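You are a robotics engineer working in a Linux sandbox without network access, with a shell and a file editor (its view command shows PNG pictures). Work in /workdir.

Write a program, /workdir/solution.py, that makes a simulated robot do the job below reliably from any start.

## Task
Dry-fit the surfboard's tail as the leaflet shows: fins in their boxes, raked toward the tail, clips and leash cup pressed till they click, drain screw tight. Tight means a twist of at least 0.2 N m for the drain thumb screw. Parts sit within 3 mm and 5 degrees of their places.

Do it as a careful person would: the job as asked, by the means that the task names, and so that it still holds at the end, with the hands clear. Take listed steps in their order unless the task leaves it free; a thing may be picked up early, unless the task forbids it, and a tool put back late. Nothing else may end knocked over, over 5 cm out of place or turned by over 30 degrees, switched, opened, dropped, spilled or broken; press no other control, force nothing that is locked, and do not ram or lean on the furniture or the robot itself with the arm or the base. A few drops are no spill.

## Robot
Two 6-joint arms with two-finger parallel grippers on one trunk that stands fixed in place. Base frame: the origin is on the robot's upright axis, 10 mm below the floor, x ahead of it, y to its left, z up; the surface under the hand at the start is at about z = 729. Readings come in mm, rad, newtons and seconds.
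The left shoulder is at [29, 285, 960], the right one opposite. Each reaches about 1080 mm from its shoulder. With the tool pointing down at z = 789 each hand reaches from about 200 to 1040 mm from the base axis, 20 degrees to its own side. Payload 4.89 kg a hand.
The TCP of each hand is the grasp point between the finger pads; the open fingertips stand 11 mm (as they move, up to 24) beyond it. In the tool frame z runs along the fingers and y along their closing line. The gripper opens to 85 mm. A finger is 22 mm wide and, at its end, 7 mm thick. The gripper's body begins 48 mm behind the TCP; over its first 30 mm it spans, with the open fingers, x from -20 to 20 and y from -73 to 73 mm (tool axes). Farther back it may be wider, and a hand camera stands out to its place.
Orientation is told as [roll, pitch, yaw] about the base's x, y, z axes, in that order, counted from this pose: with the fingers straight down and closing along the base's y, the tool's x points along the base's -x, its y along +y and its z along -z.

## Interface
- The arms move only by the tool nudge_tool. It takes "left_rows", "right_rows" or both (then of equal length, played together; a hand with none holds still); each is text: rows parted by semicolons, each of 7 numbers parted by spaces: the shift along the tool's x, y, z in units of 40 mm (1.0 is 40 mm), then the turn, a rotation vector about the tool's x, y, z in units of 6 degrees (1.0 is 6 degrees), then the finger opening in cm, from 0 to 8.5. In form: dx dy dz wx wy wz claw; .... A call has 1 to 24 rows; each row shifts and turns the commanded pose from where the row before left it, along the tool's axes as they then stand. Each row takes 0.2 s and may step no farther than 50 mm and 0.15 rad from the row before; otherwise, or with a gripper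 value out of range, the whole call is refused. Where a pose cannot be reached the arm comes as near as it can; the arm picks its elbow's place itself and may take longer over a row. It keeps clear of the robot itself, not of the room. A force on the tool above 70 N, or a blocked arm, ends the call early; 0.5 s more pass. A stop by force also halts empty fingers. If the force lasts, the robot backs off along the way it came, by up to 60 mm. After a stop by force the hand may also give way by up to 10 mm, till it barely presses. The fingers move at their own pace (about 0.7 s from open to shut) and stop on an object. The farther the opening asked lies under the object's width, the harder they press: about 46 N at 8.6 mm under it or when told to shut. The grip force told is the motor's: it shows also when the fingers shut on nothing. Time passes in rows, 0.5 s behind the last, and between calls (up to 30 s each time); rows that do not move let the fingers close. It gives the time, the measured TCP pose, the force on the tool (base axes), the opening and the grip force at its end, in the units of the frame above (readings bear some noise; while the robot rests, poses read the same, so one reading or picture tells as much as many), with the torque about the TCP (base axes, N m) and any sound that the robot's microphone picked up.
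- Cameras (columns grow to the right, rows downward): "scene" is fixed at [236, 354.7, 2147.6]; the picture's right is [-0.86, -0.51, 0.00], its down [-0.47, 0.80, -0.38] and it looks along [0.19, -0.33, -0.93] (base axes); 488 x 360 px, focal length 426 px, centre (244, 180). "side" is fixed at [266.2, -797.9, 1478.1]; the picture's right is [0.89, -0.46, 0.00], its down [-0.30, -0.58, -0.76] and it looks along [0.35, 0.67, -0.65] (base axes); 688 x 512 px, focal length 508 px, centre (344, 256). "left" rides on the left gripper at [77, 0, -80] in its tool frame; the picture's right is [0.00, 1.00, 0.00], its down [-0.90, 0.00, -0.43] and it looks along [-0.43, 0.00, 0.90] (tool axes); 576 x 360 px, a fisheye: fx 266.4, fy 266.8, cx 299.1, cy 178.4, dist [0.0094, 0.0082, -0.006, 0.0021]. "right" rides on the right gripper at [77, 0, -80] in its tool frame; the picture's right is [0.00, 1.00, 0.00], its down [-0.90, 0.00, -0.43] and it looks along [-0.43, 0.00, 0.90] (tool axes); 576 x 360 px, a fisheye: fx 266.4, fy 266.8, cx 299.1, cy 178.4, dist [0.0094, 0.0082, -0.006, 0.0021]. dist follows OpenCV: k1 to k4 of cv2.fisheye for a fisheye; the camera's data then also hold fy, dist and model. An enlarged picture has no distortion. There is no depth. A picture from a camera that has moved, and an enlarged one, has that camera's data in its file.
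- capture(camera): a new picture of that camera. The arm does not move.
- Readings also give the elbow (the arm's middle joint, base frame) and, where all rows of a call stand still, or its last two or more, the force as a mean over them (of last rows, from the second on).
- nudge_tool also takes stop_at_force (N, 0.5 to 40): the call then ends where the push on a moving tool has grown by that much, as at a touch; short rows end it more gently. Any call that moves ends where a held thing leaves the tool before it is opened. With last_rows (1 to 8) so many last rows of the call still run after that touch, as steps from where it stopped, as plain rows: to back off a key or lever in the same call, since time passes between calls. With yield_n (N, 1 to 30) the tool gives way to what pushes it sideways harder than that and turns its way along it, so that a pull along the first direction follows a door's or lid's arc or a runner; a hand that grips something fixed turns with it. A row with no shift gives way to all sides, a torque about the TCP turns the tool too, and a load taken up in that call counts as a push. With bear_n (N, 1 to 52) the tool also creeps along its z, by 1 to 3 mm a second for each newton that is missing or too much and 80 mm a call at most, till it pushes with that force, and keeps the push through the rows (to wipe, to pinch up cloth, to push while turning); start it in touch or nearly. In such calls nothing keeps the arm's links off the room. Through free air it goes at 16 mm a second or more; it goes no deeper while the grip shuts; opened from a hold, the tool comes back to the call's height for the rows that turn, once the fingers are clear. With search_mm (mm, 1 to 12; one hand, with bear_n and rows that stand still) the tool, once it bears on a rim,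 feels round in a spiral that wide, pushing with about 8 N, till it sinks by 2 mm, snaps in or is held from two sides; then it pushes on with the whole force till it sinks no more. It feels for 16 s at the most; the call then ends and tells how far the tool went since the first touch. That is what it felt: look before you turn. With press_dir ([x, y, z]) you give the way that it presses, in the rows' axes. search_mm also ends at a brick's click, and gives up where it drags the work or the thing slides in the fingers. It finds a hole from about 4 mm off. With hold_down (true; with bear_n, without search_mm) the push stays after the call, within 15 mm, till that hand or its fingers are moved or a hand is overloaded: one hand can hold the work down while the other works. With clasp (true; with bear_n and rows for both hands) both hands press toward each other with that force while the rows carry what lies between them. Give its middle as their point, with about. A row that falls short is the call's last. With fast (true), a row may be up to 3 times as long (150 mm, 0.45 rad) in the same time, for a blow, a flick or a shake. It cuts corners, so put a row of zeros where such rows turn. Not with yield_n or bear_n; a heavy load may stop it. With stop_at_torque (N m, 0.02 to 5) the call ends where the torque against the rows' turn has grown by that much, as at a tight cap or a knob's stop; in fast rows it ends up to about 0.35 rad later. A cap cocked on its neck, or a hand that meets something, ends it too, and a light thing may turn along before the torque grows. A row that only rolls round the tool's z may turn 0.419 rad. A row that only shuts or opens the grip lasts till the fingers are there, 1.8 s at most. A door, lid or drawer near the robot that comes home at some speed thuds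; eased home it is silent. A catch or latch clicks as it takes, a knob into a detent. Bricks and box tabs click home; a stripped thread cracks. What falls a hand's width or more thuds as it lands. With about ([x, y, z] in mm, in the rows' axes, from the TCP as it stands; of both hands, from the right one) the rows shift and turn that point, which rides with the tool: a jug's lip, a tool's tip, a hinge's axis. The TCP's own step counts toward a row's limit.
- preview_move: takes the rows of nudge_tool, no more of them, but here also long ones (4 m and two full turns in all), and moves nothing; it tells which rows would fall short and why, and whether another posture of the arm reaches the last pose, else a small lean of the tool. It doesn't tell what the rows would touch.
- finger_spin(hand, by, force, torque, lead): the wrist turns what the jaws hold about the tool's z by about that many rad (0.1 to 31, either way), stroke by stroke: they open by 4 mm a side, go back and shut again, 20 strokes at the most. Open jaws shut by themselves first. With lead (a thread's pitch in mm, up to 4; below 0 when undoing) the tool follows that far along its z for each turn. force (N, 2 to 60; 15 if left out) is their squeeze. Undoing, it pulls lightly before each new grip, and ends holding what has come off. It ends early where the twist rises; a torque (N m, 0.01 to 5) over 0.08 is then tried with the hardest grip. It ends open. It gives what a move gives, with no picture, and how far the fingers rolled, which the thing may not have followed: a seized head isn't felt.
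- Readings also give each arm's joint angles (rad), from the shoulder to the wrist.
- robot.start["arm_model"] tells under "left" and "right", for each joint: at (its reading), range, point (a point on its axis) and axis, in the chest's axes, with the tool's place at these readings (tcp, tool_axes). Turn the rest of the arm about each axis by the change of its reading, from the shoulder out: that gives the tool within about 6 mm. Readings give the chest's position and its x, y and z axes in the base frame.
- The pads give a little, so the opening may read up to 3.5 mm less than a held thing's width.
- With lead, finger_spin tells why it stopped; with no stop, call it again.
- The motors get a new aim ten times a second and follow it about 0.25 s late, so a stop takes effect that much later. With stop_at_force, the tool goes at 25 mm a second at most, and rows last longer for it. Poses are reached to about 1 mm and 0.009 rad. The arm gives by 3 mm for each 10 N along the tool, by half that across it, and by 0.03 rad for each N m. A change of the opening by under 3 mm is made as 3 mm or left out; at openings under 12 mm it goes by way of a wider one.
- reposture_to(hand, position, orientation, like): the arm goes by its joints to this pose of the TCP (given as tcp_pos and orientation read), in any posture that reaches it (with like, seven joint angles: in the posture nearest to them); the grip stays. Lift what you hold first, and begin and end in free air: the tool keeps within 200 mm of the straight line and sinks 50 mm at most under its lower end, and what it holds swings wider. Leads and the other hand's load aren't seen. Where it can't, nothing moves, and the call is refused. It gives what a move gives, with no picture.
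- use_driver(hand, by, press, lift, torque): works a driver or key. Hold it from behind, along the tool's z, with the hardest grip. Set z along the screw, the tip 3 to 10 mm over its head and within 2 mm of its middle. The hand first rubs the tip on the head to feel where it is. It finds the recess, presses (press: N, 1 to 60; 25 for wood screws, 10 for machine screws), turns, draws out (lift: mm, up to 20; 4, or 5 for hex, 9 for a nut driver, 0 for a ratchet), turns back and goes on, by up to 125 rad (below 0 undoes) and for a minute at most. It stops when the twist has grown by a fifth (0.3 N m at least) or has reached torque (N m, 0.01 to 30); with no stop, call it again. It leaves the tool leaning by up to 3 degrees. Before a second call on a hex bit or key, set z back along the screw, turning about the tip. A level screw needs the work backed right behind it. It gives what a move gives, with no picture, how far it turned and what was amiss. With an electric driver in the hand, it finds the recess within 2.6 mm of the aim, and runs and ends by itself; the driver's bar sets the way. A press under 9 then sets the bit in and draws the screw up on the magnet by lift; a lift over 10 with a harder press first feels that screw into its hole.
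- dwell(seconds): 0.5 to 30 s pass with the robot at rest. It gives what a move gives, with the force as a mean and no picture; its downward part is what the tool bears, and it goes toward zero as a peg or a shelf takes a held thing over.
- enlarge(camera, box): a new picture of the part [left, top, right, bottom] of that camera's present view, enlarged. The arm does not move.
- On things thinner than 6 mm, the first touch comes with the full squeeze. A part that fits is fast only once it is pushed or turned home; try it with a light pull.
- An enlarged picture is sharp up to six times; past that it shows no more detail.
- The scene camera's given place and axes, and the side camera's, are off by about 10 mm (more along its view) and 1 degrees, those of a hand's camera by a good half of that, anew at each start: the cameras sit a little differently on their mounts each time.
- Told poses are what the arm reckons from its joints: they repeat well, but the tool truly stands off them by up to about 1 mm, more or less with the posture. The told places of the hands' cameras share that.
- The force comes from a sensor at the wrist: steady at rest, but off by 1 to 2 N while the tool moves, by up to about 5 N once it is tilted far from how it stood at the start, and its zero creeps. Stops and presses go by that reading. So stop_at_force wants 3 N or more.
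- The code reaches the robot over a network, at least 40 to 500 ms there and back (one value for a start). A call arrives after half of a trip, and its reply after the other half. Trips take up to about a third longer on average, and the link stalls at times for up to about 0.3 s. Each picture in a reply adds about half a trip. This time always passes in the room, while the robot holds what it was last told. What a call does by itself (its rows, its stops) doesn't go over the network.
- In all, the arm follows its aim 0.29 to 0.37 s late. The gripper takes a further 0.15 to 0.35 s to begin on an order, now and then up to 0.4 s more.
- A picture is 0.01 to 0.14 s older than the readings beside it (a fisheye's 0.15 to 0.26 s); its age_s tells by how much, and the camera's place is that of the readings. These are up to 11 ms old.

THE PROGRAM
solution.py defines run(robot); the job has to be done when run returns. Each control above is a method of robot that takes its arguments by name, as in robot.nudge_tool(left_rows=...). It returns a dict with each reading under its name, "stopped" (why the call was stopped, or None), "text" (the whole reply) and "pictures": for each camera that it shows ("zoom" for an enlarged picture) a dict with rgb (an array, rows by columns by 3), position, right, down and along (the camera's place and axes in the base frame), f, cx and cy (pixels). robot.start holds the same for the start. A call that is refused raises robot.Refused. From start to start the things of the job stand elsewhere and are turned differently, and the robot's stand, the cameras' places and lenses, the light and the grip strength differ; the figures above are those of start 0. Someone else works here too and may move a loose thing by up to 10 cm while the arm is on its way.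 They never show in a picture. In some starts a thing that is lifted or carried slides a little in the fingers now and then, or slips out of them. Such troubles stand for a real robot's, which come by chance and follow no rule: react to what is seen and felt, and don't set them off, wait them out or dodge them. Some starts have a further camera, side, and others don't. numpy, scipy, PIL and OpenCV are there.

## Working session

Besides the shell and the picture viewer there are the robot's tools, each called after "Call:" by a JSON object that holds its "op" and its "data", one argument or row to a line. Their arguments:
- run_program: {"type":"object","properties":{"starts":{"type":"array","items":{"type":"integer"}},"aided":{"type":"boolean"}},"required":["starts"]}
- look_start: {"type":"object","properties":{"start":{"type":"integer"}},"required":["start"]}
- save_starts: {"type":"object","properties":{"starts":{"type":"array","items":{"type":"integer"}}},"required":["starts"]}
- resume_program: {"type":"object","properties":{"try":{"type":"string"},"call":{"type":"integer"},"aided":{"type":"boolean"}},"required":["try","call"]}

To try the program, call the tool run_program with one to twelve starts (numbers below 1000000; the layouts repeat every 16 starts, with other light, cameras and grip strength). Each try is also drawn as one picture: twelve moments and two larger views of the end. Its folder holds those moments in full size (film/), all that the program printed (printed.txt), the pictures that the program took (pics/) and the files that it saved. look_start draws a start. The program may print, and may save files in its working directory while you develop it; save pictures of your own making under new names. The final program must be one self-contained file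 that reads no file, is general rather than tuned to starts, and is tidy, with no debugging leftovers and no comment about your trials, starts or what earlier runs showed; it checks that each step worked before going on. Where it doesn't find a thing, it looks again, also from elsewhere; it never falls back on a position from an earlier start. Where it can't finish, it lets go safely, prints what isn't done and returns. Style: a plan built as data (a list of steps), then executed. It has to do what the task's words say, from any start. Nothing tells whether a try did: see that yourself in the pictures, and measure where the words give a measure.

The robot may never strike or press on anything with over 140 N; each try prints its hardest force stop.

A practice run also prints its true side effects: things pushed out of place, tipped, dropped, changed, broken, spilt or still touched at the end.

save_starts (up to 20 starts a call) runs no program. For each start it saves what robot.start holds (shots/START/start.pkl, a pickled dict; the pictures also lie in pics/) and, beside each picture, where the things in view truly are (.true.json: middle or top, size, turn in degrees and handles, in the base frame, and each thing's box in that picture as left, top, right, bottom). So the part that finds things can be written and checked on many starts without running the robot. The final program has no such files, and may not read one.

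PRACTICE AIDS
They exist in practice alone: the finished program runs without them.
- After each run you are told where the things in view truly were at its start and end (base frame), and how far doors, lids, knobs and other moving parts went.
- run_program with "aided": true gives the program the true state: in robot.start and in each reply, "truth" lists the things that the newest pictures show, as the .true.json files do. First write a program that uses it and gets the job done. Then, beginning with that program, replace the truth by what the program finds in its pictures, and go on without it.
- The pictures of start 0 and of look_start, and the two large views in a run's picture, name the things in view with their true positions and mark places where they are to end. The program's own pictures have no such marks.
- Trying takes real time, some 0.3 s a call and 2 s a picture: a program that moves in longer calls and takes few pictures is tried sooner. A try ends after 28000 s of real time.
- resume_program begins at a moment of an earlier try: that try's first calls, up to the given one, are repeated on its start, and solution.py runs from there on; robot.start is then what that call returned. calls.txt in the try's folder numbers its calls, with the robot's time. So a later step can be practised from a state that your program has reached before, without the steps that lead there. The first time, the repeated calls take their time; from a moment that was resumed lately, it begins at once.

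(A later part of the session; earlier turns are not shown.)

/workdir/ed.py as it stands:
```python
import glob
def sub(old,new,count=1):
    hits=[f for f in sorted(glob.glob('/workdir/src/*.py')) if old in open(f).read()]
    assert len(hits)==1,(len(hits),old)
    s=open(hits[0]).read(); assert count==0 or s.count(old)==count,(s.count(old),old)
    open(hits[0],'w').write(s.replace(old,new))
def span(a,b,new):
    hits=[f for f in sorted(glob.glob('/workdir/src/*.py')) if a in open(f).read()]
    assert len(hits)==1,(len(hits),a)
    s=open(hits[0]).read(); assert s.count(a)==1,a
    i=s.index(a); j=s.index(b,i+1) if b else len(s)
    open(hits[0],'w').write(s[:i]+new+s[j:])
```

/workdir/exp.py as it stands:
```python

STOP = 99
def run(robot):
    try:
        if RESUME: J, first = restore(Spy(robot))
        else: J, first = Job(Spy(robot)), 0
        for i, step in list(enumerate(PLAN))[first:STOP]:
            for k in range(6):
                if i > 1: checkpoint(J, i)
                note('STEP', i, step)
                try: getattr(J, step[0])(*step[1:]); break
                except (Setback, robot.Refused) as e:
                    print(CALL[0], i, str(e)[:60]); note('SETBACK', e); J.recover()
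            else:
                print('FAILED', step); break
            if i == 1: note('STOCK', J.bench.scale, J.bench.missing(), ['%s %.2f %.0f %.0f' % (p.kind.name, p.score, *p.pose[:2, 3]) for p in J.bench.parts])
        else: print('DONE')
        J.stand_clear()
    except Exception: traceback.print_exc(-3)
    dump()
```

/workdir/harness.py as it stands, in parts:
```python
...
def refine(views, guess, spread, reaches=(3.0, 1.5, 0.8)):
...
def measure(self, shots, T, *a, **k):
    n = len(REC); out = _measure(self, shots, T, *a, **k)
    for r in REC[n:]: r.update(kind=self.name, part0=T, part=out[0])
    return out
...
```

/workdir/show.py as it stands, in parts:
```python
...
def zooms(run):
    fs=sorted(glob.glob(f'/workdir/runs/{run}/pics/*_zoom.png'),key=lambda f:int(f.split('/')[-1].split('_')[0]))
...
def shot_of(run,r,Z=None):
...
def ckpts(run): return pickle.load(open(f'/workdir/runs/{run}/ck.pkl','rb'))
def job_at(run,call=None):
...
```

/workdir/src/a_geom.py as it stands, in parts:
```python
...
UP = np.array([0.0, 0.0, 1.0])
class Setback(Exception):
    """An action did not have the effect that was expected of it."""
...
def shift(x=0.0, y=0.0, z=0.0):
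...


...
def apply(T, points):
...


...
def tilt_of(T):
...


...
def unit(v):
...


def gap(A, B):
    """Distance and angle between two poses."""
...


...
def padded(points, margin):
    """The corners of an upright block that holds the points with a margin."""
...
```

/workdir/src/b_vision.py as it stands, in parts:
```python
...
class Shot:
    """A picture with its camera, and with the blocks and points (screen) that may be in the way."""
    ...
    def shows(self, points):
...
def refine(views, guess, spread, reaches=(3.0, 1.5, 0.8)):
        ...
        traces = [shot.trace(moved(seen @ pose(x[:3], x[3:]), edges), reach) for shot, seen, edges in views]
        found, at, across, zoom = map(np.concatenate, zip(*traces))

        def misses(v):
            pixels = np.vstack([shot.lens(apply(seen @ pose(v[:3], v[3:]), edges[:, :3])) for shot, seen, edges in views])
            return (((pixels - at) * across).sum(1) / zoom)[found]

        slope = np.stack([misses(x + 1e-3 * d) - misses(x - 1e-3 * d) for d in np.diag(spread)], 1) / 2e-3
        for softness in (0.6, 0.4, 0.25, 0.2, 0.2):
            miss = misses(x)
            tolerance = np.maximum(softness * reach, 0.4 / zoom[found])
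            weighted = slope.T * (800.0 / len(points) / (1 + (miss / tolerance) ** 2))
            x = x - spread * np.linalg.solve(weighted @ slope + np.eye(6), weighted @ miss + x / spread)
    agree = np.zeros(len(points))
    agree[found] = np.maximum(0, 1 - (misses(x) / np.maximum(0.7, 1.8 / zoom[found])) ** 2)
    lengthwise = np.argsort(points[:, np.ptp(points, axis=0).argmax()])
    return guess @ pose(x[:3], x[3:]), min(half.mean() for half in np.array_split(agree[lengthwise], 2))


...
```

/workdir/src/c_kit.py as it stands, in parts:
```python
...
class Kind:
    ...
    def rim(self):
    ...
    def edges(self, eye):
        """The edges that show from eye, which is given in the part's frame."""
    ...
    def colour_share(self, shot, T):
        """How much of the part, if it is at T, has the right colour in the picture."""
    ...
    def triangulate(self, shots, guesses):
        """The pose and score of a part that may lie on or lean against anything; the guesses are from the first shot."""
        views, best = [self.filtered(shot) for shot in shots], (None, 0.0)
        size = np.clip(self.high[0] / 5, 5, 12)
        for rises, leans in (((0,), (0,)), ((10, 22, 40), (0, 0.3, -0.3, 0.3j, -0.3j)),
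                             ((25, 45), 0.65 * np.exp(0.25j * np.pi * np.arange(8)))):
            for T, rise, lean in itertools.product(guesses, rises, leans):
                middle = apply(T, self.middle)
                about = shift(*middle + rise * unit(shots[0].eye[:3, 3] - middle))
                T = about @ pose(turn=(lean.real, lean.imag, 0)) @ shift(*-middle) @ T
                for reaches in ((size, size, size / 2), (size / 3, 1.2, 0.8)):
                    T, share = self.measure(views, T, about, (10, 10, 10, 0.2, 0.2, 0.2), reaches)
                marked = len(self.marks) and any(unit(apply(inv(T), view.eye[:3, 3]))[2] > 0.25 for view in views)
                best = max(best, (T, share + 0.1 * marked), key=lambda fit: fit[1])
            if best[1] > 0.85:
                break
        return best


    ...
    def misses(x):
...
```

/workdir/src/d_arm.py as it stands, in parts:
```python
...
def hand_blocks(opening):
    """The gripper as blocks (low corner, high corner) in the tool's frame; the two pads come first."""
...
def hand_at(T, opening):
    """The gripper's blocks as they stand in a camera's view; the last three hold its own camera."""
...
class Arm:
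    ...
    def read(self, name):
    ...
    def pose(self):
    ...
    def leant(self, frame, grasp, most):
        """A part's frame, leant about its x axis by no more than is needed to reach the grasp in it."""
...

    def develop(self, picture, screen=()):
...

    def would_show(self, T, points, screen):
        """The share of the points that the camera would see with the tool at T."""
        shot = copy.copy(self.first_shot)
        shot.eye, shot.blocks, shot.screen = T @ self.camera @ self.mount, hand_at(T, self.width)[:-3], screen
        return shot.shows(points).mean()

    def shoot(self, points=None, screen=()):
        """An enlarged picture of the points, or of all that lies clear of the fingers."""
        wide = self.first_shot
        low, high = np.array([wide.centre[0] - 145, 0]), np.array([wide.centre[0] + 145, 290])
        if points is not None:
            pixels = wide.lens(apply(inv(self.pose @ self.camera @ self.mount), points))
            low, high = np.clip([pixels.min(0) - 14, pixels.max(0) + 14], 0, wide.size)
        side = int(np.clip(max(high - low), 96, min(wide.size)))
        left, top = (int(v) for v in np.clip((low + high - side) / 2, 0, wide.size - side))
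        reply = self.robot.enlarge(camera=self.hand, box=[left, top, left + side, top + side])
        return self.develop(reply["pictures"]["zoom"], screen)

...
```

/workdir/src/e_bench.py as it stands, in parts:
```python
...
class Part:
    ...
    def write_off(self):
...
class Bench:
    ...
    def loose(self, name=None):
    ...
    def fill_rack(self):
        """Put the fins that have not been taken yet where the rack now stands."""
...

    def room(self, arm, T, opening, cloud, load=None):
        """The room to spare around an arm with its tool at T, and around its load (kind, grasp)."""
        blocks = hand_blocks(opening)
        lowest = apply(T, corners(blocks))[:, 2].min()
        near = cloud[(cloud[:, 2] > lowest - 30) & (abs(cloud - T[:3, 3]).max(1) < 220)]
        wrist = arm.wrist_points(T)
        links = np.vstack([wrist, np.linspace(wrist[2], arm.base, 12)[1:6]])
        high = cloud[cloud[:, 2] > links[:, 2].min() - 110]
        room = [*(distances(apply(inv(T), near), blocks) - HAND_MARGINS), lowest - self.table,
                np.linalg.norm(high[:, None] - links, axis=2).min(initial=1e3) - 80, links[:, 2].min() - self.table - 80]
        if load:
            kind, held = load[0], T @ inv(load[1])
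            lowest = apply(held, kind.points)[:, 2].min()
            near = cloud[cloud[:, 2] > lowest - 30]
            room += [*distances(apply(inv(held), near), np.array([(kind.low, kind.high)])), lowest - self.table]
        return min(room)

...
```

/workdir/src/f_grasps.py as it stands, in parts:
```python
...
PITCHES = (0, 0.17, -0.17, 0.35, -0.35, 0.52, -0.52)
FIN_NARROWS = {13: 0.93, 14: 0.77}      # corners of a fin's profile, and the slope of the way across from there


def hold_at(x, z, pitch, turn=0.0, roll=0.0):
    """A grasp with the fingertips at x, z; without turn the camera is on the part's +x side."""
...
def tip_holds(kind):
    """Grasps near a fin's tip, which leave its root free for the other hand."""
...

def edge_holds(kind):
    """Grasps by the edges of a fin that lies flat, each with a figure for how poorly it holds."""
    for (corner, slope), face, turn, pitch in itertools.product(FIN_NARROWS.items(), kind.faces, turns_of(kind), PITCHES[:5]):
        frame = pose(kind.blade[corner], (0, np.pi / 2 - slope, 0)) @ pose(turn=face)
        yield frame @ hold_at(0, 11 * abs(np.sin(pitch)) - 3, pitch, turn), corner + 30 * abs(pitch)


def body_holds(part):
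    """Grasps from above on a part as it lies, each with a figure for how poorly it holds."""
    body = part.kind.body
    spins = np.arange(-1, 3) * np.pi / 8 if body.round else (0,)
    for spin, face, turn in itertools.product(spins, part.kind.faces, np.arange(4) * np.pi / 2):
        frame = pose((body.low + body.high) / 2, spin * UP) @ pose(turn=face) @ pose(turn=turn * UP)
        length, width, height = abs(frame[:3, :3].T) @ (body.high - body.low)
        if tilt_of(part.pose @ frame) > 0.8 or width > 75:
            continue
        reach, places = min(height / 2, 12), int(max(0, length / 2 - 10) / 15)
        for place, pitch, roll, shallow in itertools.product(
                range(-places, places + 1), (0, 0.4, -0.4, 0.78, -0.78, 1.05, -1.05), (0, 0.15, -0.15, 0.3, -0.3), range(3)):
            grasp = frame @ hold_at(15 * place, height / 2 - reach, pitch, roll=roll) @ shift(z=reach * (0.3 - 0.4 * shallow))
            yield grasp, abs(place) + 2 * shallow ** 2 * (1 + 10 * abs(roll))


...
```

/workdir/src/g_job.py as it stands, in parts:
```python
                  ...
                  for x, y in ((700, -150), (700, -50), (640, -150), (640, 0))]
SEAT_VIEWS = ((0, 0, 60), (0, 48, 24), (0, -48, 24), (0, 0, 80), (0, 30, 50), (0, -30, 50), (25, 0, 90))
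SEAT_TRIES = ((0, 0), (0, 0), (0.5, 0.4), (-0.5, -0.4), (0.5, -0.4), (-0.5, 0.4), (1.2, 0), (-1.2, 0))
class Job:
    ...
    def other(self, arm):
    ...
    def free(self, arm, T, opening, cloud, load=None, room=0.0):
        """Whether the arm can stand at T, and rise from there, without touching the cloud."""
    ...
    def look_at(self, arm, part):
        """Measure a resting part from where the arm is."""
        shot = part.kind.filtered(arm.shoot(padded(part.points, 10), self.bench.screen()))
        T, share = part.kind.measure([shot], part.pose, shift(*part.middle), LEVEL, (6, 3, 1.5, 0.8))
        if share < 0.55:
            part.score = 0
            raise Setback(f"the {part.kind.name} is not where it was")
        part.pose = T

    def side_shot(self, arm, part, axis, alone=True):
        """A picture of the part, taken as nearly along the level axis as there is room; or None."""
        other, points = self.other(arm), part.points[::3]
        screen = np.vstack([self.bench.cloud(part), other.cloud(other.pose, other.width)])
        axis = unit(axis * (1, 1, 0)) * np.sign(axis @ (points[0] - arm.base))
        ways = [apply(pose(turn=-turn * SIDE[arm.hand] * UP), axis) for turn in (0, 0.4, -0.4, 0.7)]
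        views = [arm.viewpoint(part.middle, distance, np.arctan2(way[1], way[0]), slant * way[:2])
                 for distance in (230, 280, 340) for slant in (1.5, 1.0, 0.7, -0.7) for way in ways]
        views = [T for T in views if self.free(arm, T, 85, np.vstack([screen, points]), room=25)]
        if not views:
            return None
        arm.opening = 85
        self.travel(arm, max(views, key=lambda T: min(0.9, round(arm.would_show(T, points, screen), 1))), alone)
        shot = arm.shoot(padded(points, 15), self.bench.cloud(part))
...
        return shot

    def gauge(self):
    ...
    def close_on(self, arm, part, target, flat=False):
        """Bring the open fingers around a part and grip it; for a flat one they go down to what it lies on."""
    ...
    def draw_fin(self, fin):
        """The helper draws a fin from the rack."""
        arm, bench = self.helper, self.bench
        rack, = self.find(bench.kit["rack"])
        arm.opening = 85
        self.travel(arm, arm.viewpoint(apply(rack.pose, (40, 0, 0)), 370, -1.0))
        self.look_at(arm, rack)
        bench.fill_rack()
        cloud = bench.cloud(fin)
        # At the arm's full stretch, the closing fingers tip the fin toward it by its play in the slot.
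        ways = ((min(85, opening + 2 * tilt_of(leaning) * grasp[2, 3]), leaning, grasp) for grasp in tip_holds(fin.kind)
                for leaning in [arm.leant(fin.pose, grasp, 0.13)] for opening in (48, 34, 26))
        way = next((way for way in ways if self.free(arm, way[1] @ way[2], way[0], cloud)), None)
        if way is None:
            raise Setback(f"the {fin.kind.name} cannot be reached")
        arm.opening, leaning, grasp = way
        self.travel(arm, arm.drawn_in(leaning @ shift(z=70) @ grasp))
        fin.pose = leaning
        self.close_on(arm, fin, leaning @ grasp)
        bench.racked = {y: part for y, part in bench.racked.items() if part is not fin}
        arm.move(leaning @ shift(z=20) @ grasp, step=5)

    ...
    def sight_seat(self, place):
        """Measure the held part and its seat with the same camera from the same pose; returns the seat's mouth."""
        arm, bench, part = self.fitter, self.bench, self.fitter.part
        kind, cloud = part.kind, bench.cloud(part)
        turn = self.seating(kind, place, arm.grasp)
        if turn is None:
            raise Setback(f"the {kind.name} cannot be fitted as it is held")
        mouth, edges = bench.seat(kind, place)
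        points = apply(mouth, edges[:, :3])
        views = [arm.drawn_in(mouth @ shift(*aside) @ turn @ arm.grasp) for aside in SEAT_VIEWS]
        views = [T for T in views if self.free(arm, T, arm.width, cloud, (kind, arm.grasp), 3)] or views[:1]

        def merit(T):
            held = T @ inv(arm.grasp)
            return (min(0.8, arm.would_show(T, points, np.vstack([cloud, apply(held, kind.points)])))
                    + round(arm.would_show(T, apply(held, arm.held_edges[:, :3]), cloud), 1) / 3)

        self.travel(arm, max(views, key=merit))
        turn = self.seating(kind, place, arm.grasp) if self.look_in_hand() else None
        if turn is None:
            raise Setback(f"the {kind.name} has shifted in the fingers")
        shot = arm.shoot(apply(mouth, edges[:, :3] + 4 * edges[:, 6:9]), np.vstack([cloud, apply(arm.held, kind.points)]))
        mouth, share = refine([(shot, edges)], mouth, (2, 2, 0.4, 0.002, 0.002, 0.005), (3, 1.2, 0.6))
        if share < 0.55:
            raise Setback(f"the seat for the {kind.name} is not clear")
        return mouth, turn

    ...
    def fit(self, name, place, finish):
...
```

View /workdir/v/m.png

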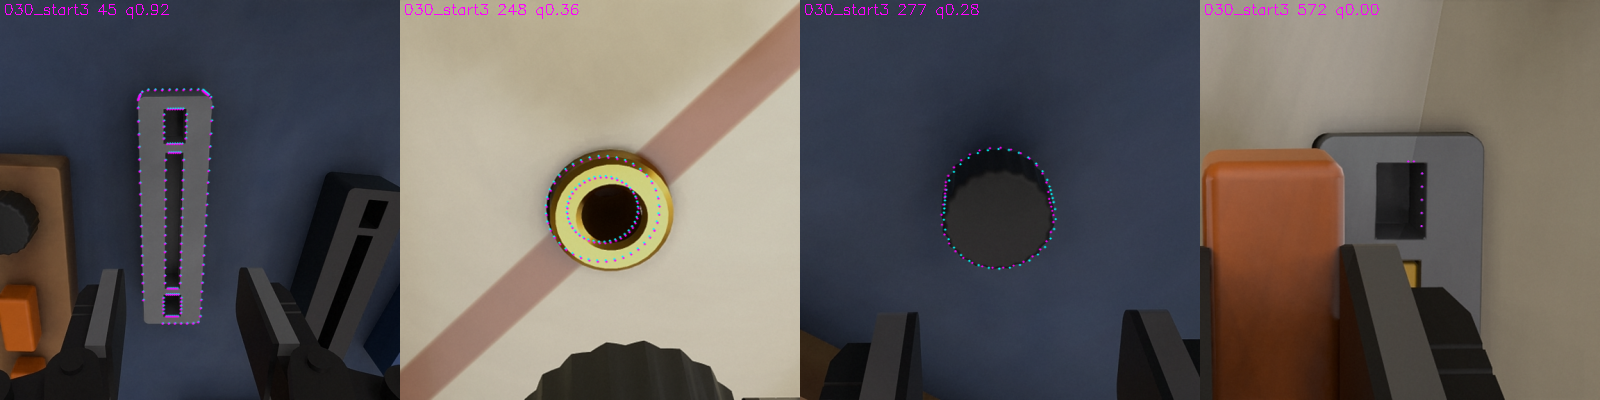

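```bash
cd /workdir && python3 - <<'EOF'
from ed import *
# linear steps in refine
sub('''        for softness in (0.6, 0.4, 0.25, 0.2, 0.2):
            miss = misses(x)
''','''        miss = misses(x)
        for softness in (0.6, 0.4, 0.25, 0.2, 0.2):
''')
sub('''            x = x - spread * np.linalg.solve(weighted @ slope + np.eye(6), weighted @ miss + x / spread)
''','''            step = np.linalg.solve(weighted @ slope + np.eye(6), weighted @ miss + x / spread)
            x, miss = x - spread * step, miss - slope @ step
''')
# nothing else between the fingers
sub('''        blocks = hand_blocks(opening)
        lowest =''','''        blocks = hand_blocks(opening)
        blocks[0:8:2, 0, 1] = blocks[1:8:2, 1, 1] = 0       # nothing else may stand between the fingers either
        lowest =''')
# level first
span('''        for rises, leans in (((0,), (0,))''','''                marked =''','''        for rises, leans, play in (((0,), (0,), 0.004), ((0,), (0,), 0.2), ((10, 22, 40), (0, 0.3, -0.3, 0.3j, -0.3j), 0.2),
                                   ((25, 45), 0.65 * np.exp(0.25j * np.pi * np.arange(8)), 0.2)):
            for T, rise, lean in itertools.product(guesses, rises, leans):
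                middle = apply(T, self.middle)
                about = shift(*middle + rise * unit(shots[0].eye[:3, 3] - middle))
                T = about @ pose(turn=(lean.real, lean.imag, 0)) @ shift(*-middle) @ T
                for reaches in ((size, size, size / 2), (size / 3, 1.2, 0.8)):
                    T, share = self.measure(views, T, about, (10, 10, 10, play, play, 0.2), reaches)
''')
# held part as a block
span('''    def would_show(self''','''        wide = self.first_shot''','''    def would_show(self, T, points, screen, blocks=()):
        """The share of the points that the camera would see with the tool at T."""
        shot = copy.copy(self.first_shot)
        shot.eye, shot.screen = T @ self.camera @ self.mount, screen
        shot.blocks = [*hand_at(T, self.width)[:-3], *blocks]
        return shot.shows(points).mean()

    def shoot(self, points=None, screen=(), blocks=()):
        """An enlarged picture of the points, or of all that lies clear of the fingers."""
''')
sub('''    def develop(self, picture, screen=()):
        return Shot(picture, self.mount, hand_at(self.pose, self.width)[:-3], screen)''','''    def develop(self, picture, screen=(), blocks=()):
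        return Shot(picture, self.mount, [*hand_at(self.pose, self.width)[:-3], *blocks], screen)''')
sub('return self.develop(reply["pictures"]["zoom"], screen)','return self.develop(reply["pictures"]["zoom"], screen, blocks)')
sub('''        shot = arm.shoot(padded(points, 15), self.bench.cloud(part))
        shot.blocks += hand_at(other.pose, other.width)
        return shot
''','''        return arm.shoot(padded(points, 15), self.bench.cloud(part), hand_at(other.pose, other.width))
''')
sub('arm.would_show(T, points, np.vstack([cloud, apply(held, kind.points)])))','arm.would_show(T, points, cloud, [(held, kind.low - 1, kind.high + 1)]))')
span('''        shot = arm.shoot(apply(mouth, edges[:, :3] + 4''','''        if share < 0.55:
            raise Setback(f"the seat''','''        shot = arm.shoot(apply(mouth, edges[:, :3] + 4 * edges[:, 6:9]), cloud, [(arm.held, kind.low - 1, kind.high + 1)])
        mouth, share = max((refine([(shot, edges)], mouth @ shift(x, y), (2, 2, 0.4, 0.002, 0.002, 0.005), (2, 1, 0.6))
                            for x, y in itertools.product((0, 2, -2), repeat=2)), key=lambda fit: fit[1])
''')
sub('''SEAT_VIEWS = ((0, 0, 60), (0, 48, 24), (0, -48, 24), (0, 0, 80), (0, 30, 50), (0, -30, 50), (25, 0, 90))''',
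'''SEAT_VIEWS = ((0, 0, 60), (0, 48, 24), (0, -48, 24), (30, 0, 40), (-30, 0, 40),
              (0, 0, 80), (0, 30, 50), (0, -30, 50), (25, 0, 90))''')
# fins in the rack may lean
sub('''        bench.fill_rack()
        cloud = bench.cloud(fin)
''','''        bench.fill_rack()
        bench.check_rack(arm.shoot(padded(np.vstack([part.points for part in bench.racked.values()]), 25)))
        if not fin.score:
            raise Setback(f"the {fin.kind.name} is not in its slot")
        cloud = bench.cloud(fin)
''')
span('''        # At the arm's full stretch''','''        if way is None:
            raise Setback(f"the {fin.kind.name} cannot be reached")''','''        # At the arm's full stretch, the closing fingers tip the fin toward it by its play in the slot.
        leanings = [(arm.leant(fin.pose, grasp, 0.3), grasp) for grasp in tip_holds(fin.kind)]
        ways = [(min(85, opening + 2 * gap(T @ grasp, fin.pose @ grasp)[0]), T, grasp)
                for T, grasp in leanings for opening in (48, 34, 24) if tilt_of(T) < max(0.13, tilt_of(fin.pose) + 0.01)]
        way = next((way for way in ways if self.free(arm, way[1] @ way[2], way[0], cloud)), None)
''')
sub('''        self.close_on(arm, fin, leaning @ grasp)
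''','''        self.close_on(arm, fin, leaning @ grasp)
''')
sub('''    def room(self, arm, T, opening, cloud, load=None):''','''    def check_rack(self, shot):
        """See how far each fin leans in its slot, and write off those that have left it."""
        leans = np.linspace(-0.2, 0.2, 21)
        for y, fin in list(self.racked.items()):
            shares = np.array([fin.kind.colour_share(shot, fin.pose @ pose(turn=(lean, 0, 0))) for lean in leans])
            fin.pose = fin.pose @ pose(turn=(leans[shares > shares.max() - 0.02].mean(), 0, 0))
            note('RACK', y, '%.2f' % shares.max(), leans[shares > shares.max() - 0.02])  #DBG
            if shares.max() < 0.6:
                self.racked.pop(y).write_off()

    def room(self, arm, T, opening, cloud, load=None):''')
# more holds for a fallen fin
sub('''FIN_NARROWS = {13: 0.93, 14: 0.77}      # corners of a fin's profile, and the slope of the way across from there
''','')
span('def edge_holds(kind):','def body_holds','''def face_holds(kind):
    """Grasps by a fin's faces, all around its blade."""
    for edge, slant, way in itertools.product(kind.rim()[4::7], (0, 0.5, -0.5), (0, np.pi)):
        x, _, z = edge[:3] - 16 * edge[6:9]
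        yield hold_at(x, z, slant - np.arctan2(edge[6], edge[8])) @ pose(turn=way * UP)


def fin_holds(kind):
    """Grasps on a fallen fin, by its faces or across its edges, each with a figure for how poorly it holds."""
    yield from ((grasp, 0) for grasp in face_holds(kind))
    narrows = [(kind.blade[13], 0.93), (kind.blade[14], 0.77), ((kind.body.high[0] + 2.5, 0, 7), np.pi / 2),
               ((0, 0, 1), 0), (kind.blade[12], 1.07)]      # points, and the slope of the way across through them
    for (flaw, (point, slope)), face, turn, pitch in itertools.product(enumerate(narrows), kind.faces, (0, np.pi), PITCHES):
        frame = pose(point, (0, np.pi / 2 - slope, 0)) @ pose(turn=face)
        yield frame @ hold_at(0, 11 * abs(np.sin(pitch)) - 3, pitch, turn), flaw + 30 * abs(pitch)


''')
sub('edge_holds(kind):\n        grasp','fin_holds(kind):\n        grasp')
EOF
cat > /tmp/t.py <<'EOF'
exec(open('/workdir/show.py').read())
note=print
for run,cs in (('030_start2',(286,324)),('030_start4',None),('030_start12',None)):
    R=pickle.load(open(f'runs/{run}/rec.pkl','rb')); Z=zooms(run)
    rs=[r for r in R if 'draw_fin' in r['who'] and 'part' in r][::2]
    for r in rs[:2]:
        J=job_at(run,max(c for c in ckpts(run) if c<r['call'])); b=J.bench; b.loose('rack')[0].pose=r['part']; b.fill_rack()
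        print(run,r['call']); b.check_rack(shot_of(run,r,Z))
EOF
python3 /tmp/t.py
```

```text
030_start2 286
RACK 104 1.00 [-0.02  0.    0.02]
RACK 52 1.00 [0.   0.02]
RACK 0 0.42 [0.02 0.04]
RACK -52 0.57 [0.02 0.04]
RACK -104 1.00 [0.   0.02 0.04 0.06]
030_start2 324
RACK 104 1.00 [-0.18 -0.16 -0.14 -0.12]
RACK 52 1.00 [0.14 0.16]
RACK 0 0.89 [-0.14 -0.12]
RACK -52 0.99 [-0.16 -0.14 -0.12 -0.1  -0.04 -0.02  0.    0.02  0.04  0.06  0.08  0.1 ]
030_start4 308
RACK 104 1.00 [-0.02  0.    0.02]
RACK 52 1.00 [-0.02]
RACK 0 0.67 [0.]
RACK -52 0.34 [0.02]
RACK -104 0.98 [0.02 0.04]
030_start4 346
RACK 104 1.00 [-0.04 -0.02  0.  ]
RACK 52 1.00 [-0.02]
RACK 0 0.67 [0.]
RACK -52 0.34 [0.   0.02]
030_start12 250
RACK 104 1.00 [-0.02  0.    0.02]
RACK 52 1.00 [-0.02  0.  ]
RACK 0 0.61 [0.02]
RACK -52 0.29 [0.02]
RACK -104 1.00 [-0.06 -0.04 -0.02  0.    0.02  0.04]
030_start12 284
RACK 104 1.00 [-0.04 -0.02  0.  ]
RACK 52 1.00 [-0.02  0.  ]
RACK 0 0.69 [0.]
RACK -52 0.30 [0.02]
```

```bash
cd /workdir && ls && wc -l src/*.py harness.py exp.py && cat mk.sh && cat src/a_geom.py
```

```text
__pycache__
an1.py
ba0.py
ba1.py
bak
base0.py
base1.py
common.py
dev.py
dims.py
ed.py
exp.py
harness.py
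lg.sh
mk.sh
mont.py
off1.py
old
pics
runs
shots
show.py
solution.py
src
start0
sv.pkl
t_board.py
t_dim.py
t_edge.py
t_fin.py
t_fin2.py
t_hand.py
t_miss.py
t_plan.py
t_rack.py
t_spot.py
t_stock.py
t_x.py
v
vis0.py
  133 src/a_geom.py
  196 src/b_vision.py
  306 src/c_kit.py
  223 src/d_arm.py
  166 src/e_bench.py
  114 src/f_grasps.py
  573 src/g_job.py
   85 harness.py
   20 exp.py
 1816 total
cd /workdir; cat src/*.py harness.py ${1:-exp.py} > solution.py
if [ -n "$2" ]; then python3 -c "
import pickle,base64
print('RESUME =',repr(base64.b85encode(pickle.load(open('runs/$2/ck.pkl','rb'))[$3])));print('CALL[0] = $3')" >> solution.py; fi
python3 -m py_compile solution.py
"""Dry-fit a five-fin surfboard tail with a two-armed robot.

Lengths are in mm, angles in rad, forces in N.  A pose is a 4 x 4 matrix.
"""
import copy
import itertools
from dataclasses import dataclass, field

import cv2
import numpy as np
from scipy.ndimage import gaussian_filter1d
from scipy.optimize import least_squares
from scipy.spatial import cKDTree
from scipy.spatial.transform import Rotation

HANDS = ("left", "right")
OTHER = {"left": "right", "right": "left"}
SIDE = {"left": 1.0, "right": -1.0}
UP = np.array([0.0, 0.0, 1.0])


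class Setback(Exception):
    """An action did not have the effect that was expected of it."""


# ---------------------------------------------------------------- geometry

def pose(place=(0, 0, 0), turn=(0, 0, 0)):
    T = np.eye(4)
    T[:3, :3] = cv2.Rodrigues(np.array(turn, float))[0]
    T[:3, 3] = place
    return T


def shift(x=0.0, y=0.0, z=0.0):
    T = np.eye(4)
    T[:3, 3] = x, y, z
    return T


def upright(place, yaw):
    return pose(place, (0, 0, yaw))


def inv(T):
    out = np.eye(4)
    out[:3, :3] = T[:3, :3].T
    out[:3, 3] = -T[:3, :3].T @ T[:3, 3]
    return out


def apply(T, points):
    return np.asarray(points, float) @ T[:3, :3].T + T[:3, 3]


def turn_of(T):
    return Rotation.from_matrix(T[:3, :3]).as_rotvec()


def yaw_of(T):
    return np.arctan2(T[1, 0], T[0, 0])


def tilt_of(T):
    return np.arccos(np.clip(T[2, 2], -1, 1))


def wrap(angle, period=2 * np.pi):
    return (angle + period / 2) % period - period / 2


def unit(v):
    return v / (np.linalg.norm(v, axis=-1, keepdims=True) + 1e-12)


def gap(A, B):
    """Distance and angle between two poses."""
    return np.linalg.norm(A[:3, 3] - B[:3, 3]), np.linalg.norm(turn_of(inv(A) @ B))


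def swing(a, b):
    """Rotation vector of the shortest turn that takes direction a to direction b."""
    axis = np.cross(a, b)
    return unit(axis) * np.arctan2(np.linalg.norm(axis), np.dot(a, b))


def lattice(low, high, step):
    """Points, at most step apart, that fill a block."""
    lines = [np.linspace(a, b, int(np.ceil((b - a) / step)) + 1) for a, b in zip(low, high)]
    return np.stack(np.meshgrid(*lines), -1).reshape(-1, 3)


def distances(points, blocks):
    """For each block (low corner, high corner) how far the nearest point lies outside it."""
    beyond = np.maximum(blocks[:, None, 0] - points, points - blocks[:, None, 1])
    return (np.linalg.norm(np.maximum(beyond, 0), axis=2) + np.minimum(beyond.max(2), 0)).min(1, initial=1e3)


def padded(points, margin):
    """The corners of an upright block that holds the points with a margin."""
    return corners([(points.min(0) - margin, points.max(0) + margin)])


def corners(blocks):
    return np.array([corner for block in blocks for corner in itertools.product(*np.transpose(block))])


DOWN = np.diag([-1.0, 1.0, -1.0, 1.0])


def tool(place, yaw=0.0, pitch=0.0, roll=0.0):
    """Tool pose: fingers down, pitched about the closing line, rolled, and turned by yaw."""
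    return upright(place, yaw) @ pose(turn=(roll, 0, 0)) @ pose(turn=(0, pitch, 0)) @ DOWN


def split(T):
    """A tool pose as six numbers (place, lean, yaw) that can be blended without winding up the wrist."""
    lean = swing(-UP, T[:3, 2])
    return np.r_[T[:3, 3], lean[:2], yaw_of(pose(turn=-lean) @ T @ DOWN)]


def join(v):
    return pose(v[:3], (v[3], v[4], 0)) @ upright((0, 0, 0), v[5]) @ DOWN


def between(A, B, step, turn=0.13):
    """Tool poses from A (left out) to B, at most step and turn apart."""
    a, b = split(A), split(B)
    d = b - a
    n = int(max(1, np.ceil(np.linalg.norm(d[:3]) / step),
                np.ceil((np.linalg.norm(d[3:5]) + abs(d[5])) / turn)))
    return [join(a + d * k / n) for k in range(1, n + 1)]
```

```bash
cd /workdir && cat src/b_vision.py
```

```text
# ------------------------------------------------------------------ vision
# A set of edges is an array with one row per sample: point (3), tangent (3),
# outward direction (3) and sign (+1 brighter outward, -1 darker outward, 0 either).

def segment(a, b, outward, sign=0, step=None):
    a, b = np.array(a, float), np.array(b, float)
    length = np.linalg.norm(b - a)
    count = max(1, int(length / step if step else length ** 0.65))
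    points = a + (b - a) * ((np.arange(count) + 0.5) / count)[:, None]
    return np.c_[points, np.tile(np.r_[unit(b - a), outward, sign], (count, 1))]


def rectangle(length, width, sign=0, at=(0, 0, 0), corner=1.0):
    x, y = length / 2, width / 2
    sides = [segment((corner - x, s * y, 0), (x - corner, s * y, 0), (0, s, 0), sign) for s in (1, -1)]
    sides += [segment((s * x, corner - y, 0), (s * x, y - corner, 0), (s, 0, 0), sign, width / 9) for s in (1, -1)]
    return moved(shift(*at), np.vstack(sides))


def circle(diameter, sign=0, at=(0, 0, 0), count=40):
    angle = (np.arange(count) + 0.5) * 2 * np.pi / count
    outward = np.c_[np.cos(angle), np.sin(angle), np.zeros(count)]
    return np.c_[outward * diameter / 2 + at, np.cross(UP, outward), outward, np.full(count, sign)]


def moved(T, edges):
    R = T[:3, :3].T
    return np.c_[apply(T, edges[:, :3]), edges[:, 3:6] @ R, edges[:, 6:9] @ R, edges[:, 9]]


def blocked(origin, points, blocks):
    """Which points are hidden from origin by one of the blocks (pose, low corner, high corner)."""
    hidden = np.zeros(len(points), bool)
    for T, low, high in blocks:
        start = apply(inv(T), origin)
        way = apply(inv(T), points) - start + 1e-9
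        a, b = (low - start) / way, (high - start) / way
        enter, leave = np.minimum(a, b).max(1), np.maximum(a, b).min(1)
        hidden |= (enter < leave) & (enter < 1) & (leave > 0)
    return hidden


class Shot:
    """A picture with its camera, and with the blocks and points (screen) that may be in the way."""

    def __init__(self, picture, mount, blocks=(), screen=()):
        self.image = picture["rgb"].astype(np.float32)
        self.size = np.array(self.image.shape[1::-1])
        axes = Rotation.from_matrix(np.stack([picture[k] for k in ("right", "down", "along")], 1))
        self.told = pose(picture["position"], axes.as_rotvec())
        self.eye = self.told @ mount
        self.focal = np.array([picture["f"], picture.get("fy", picture["f"])])
        self.centre = np.array([picture["cx"], picture["cy"]]) - 0.5
        self.fisheye = picture["dist"] if picture.get("model") == "fisheye" else None
        self.blocks, self.screen = list(blocks), np.reshape(screen, (-1, 3))
        self.sign = 0           # what a part's outline looks like, as an edge's sign

    def lens(self, points):
        """Pixels of points that are given in the camera's frame."""
        xy, z = points[..., :2], points[..., 2:]
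        if self.fisheye is None:
            return self.centre + self.focal * xy / np.maximum(z, 1e-3)
        radius = np.linalg.norm(xy, axis=-1, keepdims=True) + 1e-9
        angle = np.arctan2(radius, z)
        bent = angle * np.polyval(np.r_[self.fisheye[::-1], 1], angle ** 2)
        return self.centre + self.focal * xy * bent / radius

    def pixels(self, points):
        return self.lens(apply(inv(self.eye), points))

    def within(self, pixels, border=2):
        return np.all((pixels > border) & (pixels < self.size - 1 - border), -1)

    def shows(self, points):
        eye = self.eye[:3, 3]
        screen = self.screen[self.screen[:, 2] > points[:, 2].min(initial=np.inf) + 6]
        screen = screen[self.within(self.pixels(screen), -40)]
        beside = ((screen - eye) ** 2).sum(1) - (unit(points - eye) @ (screen - eye).T) ** 2
        hidden = ((beside < 6.5 ** 2) & (screen[:, 2] > points[:, 2:] + 6)).any(1)
        return self.within(self.pixels(points), 5) & ~hidden & ~blocked(eye, points, self.blocks)

    def sample(self, pixels):
        return cv2.remap(self.image, pixels.astype(np.float32), None, cv2.INTER_LINEAR,
                         borderMode=cv2.BORDER_REPLICATE)

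    def colours(self, points):
        return self.sample(self.pixels(points)[None])[0]

    def tinted(self, hue):
        """The same view in grey, the brighter the more a thing leans toward that hue."""
        shot = copy.copy(self)
        weights = 80 * np.cos(np.radians(hue - np.array([0, 120, 240], np.float32)))
        shot.image = np.dstack([np.clip(100 + np.log(self.image + 20) @ weights, 0, None)] * 3)
        shot.sign = -1
        return shot

    def plan_view(self, centre, radius, step):
        """The level plane through centre as seen from above: picture, its points, and where it is valid."""
        line = np.arange(-radius, radius + step / 2, step)
        x, y = np.meshgrid(line, line)
        points = np.stack([x, y, 0 * x], -1) + centre
        pixels = self.pixels(points)
        return self.sample(pixels), points, self.within(pixels)

    def trace(self, edges, reach):
        """Look across each edge (camera's frame) for the picture's own edge, up to reach mm away.

        Returns which were found, their pixels, their normals and the pixels per mm.
        """
        at = self.lens(edges[:, :3])
        along = unit(self.lens(edges[:, :3] + 0.3 * edges[:, 3:6]) - at)
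        across = along[:, ::-1] * (1, -1)
        outward = self.lens(edges[:, :3] + 0.3 * edges[:, 6:9]) - at
        across *= np.where((across * outward).sum(1) < 0, -1, 1)[:, None]
        zoom = self.focal[0] / np.maximum(edges[:, 2], 1.0)
        typical = np.median(zoom)
        blur, span = max(0.8, 0.14 * typical), max(2.0, reach * typical)
        offsets = np.arange(-int(2 * span + 6 * blur), int(2 * span + 6 * blur) + 1) / 2
        line = at[:, None] + offsets[None, :, None] * across[:, None]
        strips = np.linspace(-1, 1, 5) * max(1.5, 0.6 * typical)
        profile = np.mean([self.sample(line + s * along[:, None]) for s in strips], 0)
        slope = gaussian_filter1d(profile, 2 * blur, axis=1, order=1) * 5 * blur
        sign = edges[:, 9:]
        strength = np.where(sign == 0, np.sqrt((slope ** 2).mean(2)), sign * slope.mean(2))
        before, here, after = strength[:, :-2], strength[:, 1:-1], strength[:, 2:]
        faintest = np.minimum(4.0, 0.8 + 0.05 * profile.mean(2)[:, 1:-1])
        peak = (here > before) & (here >= after) & (here > faintest) & (abs(offsets[1:-1]) <= span)
        best = np.argmax(peak * here * np.exp(-(offsets[1:-1] / span) ** 2), 1)
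        pick = np.arange(len(edges)), best
        curve = np.minimum(before[pick] - 2 * here[pick] + after[pick], -1e-6)
        found = peak[pick] & self.within(at)
        offset = np.where(found, offsets[best + 1] + 0.25 * (before[pick] - after[pick]) / curve, 0)
        return found, at + offset[:, None] * across, across, zoom


def refine(views, guess, spread, reaches=(3.0, 1.5, 0.8)):
    """Move a pose till its edges lie on those of the pictures; each view is a shot with its edges.

    spread tells how far off the guess may be, along and about its own axes.
    Returns the pose and the share of the visible edges that agree with it, in their worse half.
    """
    views = [(shot, edges[shot.shows(apply(guess, edges[:, :3]))]) for shot, edges in views]
    views = [(shot, inv(shot.eye) @ guess, edges) for shot, edges in views if len(edges) >= 8]
    if not views:
        return guess, 0.0
    points, spread, x = np.vstack([edges[:, :3] for *_, edges in views]), np.array(spread, float), np.zeros(6)
    for reach in reaches:
        traces = [shot.trace(moved(seen @ pose(x[:3], x[3:]), edges), reach) for shot, seen, edges in views]
        found, at, across, zoom = map(np.concatenate, zip(*traces))

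        def misses(v):
            pixels = np.vstack([shot.lens(apply(seen @ pose(v[:3], v[3:]), edges[:, :3])) for shot, seen, edges in views])
            return (((pixels - at) * across).sum(1) / zoom)[found]

        slope = np.stack([misses(x + 1e-3 * d) - misses(x - 1e-3 * d) for d in np.diag(spread)], 1) / 2e-3
        miss = misses(x)
        for softness in (0.6, 0.4, 0.25, 0.2, 0.2):
            tolerance = np.maximum(softness * reach, 0.4 / zoom[found])
            weighted = slope.T * (800.0 / len(points) / (1 + (miss / tolerance) ** 2))
            step = np.linalg.solve(weighted @ slope + np.eye(6), weighted @ miss + x / spread)
            x, miss = x - spread * step, miss - slope @ step
    agree = np.zeros(len(points))
    agree[found] = np.maximum(0, 1 - (misses(x) / np.maximum(0.7, 1.8 / zoom[found])) ** 2)
    lengthwise = np.argsort(points[:, np.ptp(points, axis=0).argmax()])
    return guess @ pose(x[:3], x[3:]), min(half.mean() for half in np.array_split(agree[lengthwise], 2))


def detect(shot, edges, centre, radius, yaws, count, step):
    """The likeliest upright poses, near centre and at its height, of a flat pattern of edges."""
    half = int(np.linalg.norm(edges[:, :2], axis=1).max() / step) + 2
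    image, points, valid = shot.plan_view(centre, radius + half * step, step / 2)
    image, points, valid = cv2.GaussianBlur(image, (0, 0), 1.6)[::2, ::2], points[::2, ::2], valid[::2, ::2]
    gy, gx = (g * valid[..., None] for g in np.gradient(np.log(image + 20), axis=(0, 1)))
    power = (gx ** 2 + gy ** 2).mean(2) + 0.025 ** 2
    fields = np.dstack([gx.mean(2) / np.sqrt(power), gy.mean(2) / np.sqrt(power),
                        (gx ** 2 - gy ** 2).mean(2) / power, 2 * (gx * gy).mean(2) / power]).astype(np.float32)
    scores = []
    for yaw in yaws:
        turned = moved(upright((0, 0, 0), yaw), edges)
        column, row = np.round(turned[:, :2] / step).astype(int).T + half
        nx, ny, sign = turned[:, 6], turned[:, 7], turned[:, 9]
        template = np.zeros((2 * half + 1, 2 * half + 1, 4), np.float32)
        np.add.at(template, (row, column),
                  np.c_[sign * nx, sign * ny, (sign == 0) * (nx ** 2 - ny ** 2), (sign == 0) * 2 * nx * ny])
        scores.append(cv2.matchTemplate(fields, template / len(edges), cv2.TM_CCORR))
    score, which = np.max(scores, 0), np.argmax(scores, 0)
    found = []
    for _ in range(count):
        row, column = np.unravel_index(score.argmax(), score.shape)
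        if score[row, column] < 0.25:
            break
        found.append(upright(points[row + half, column + half], yaws[which[row, column]]))
        cv2.circle(score, (int(column), int(row)), 11, -1.0, -1)
    return found
```

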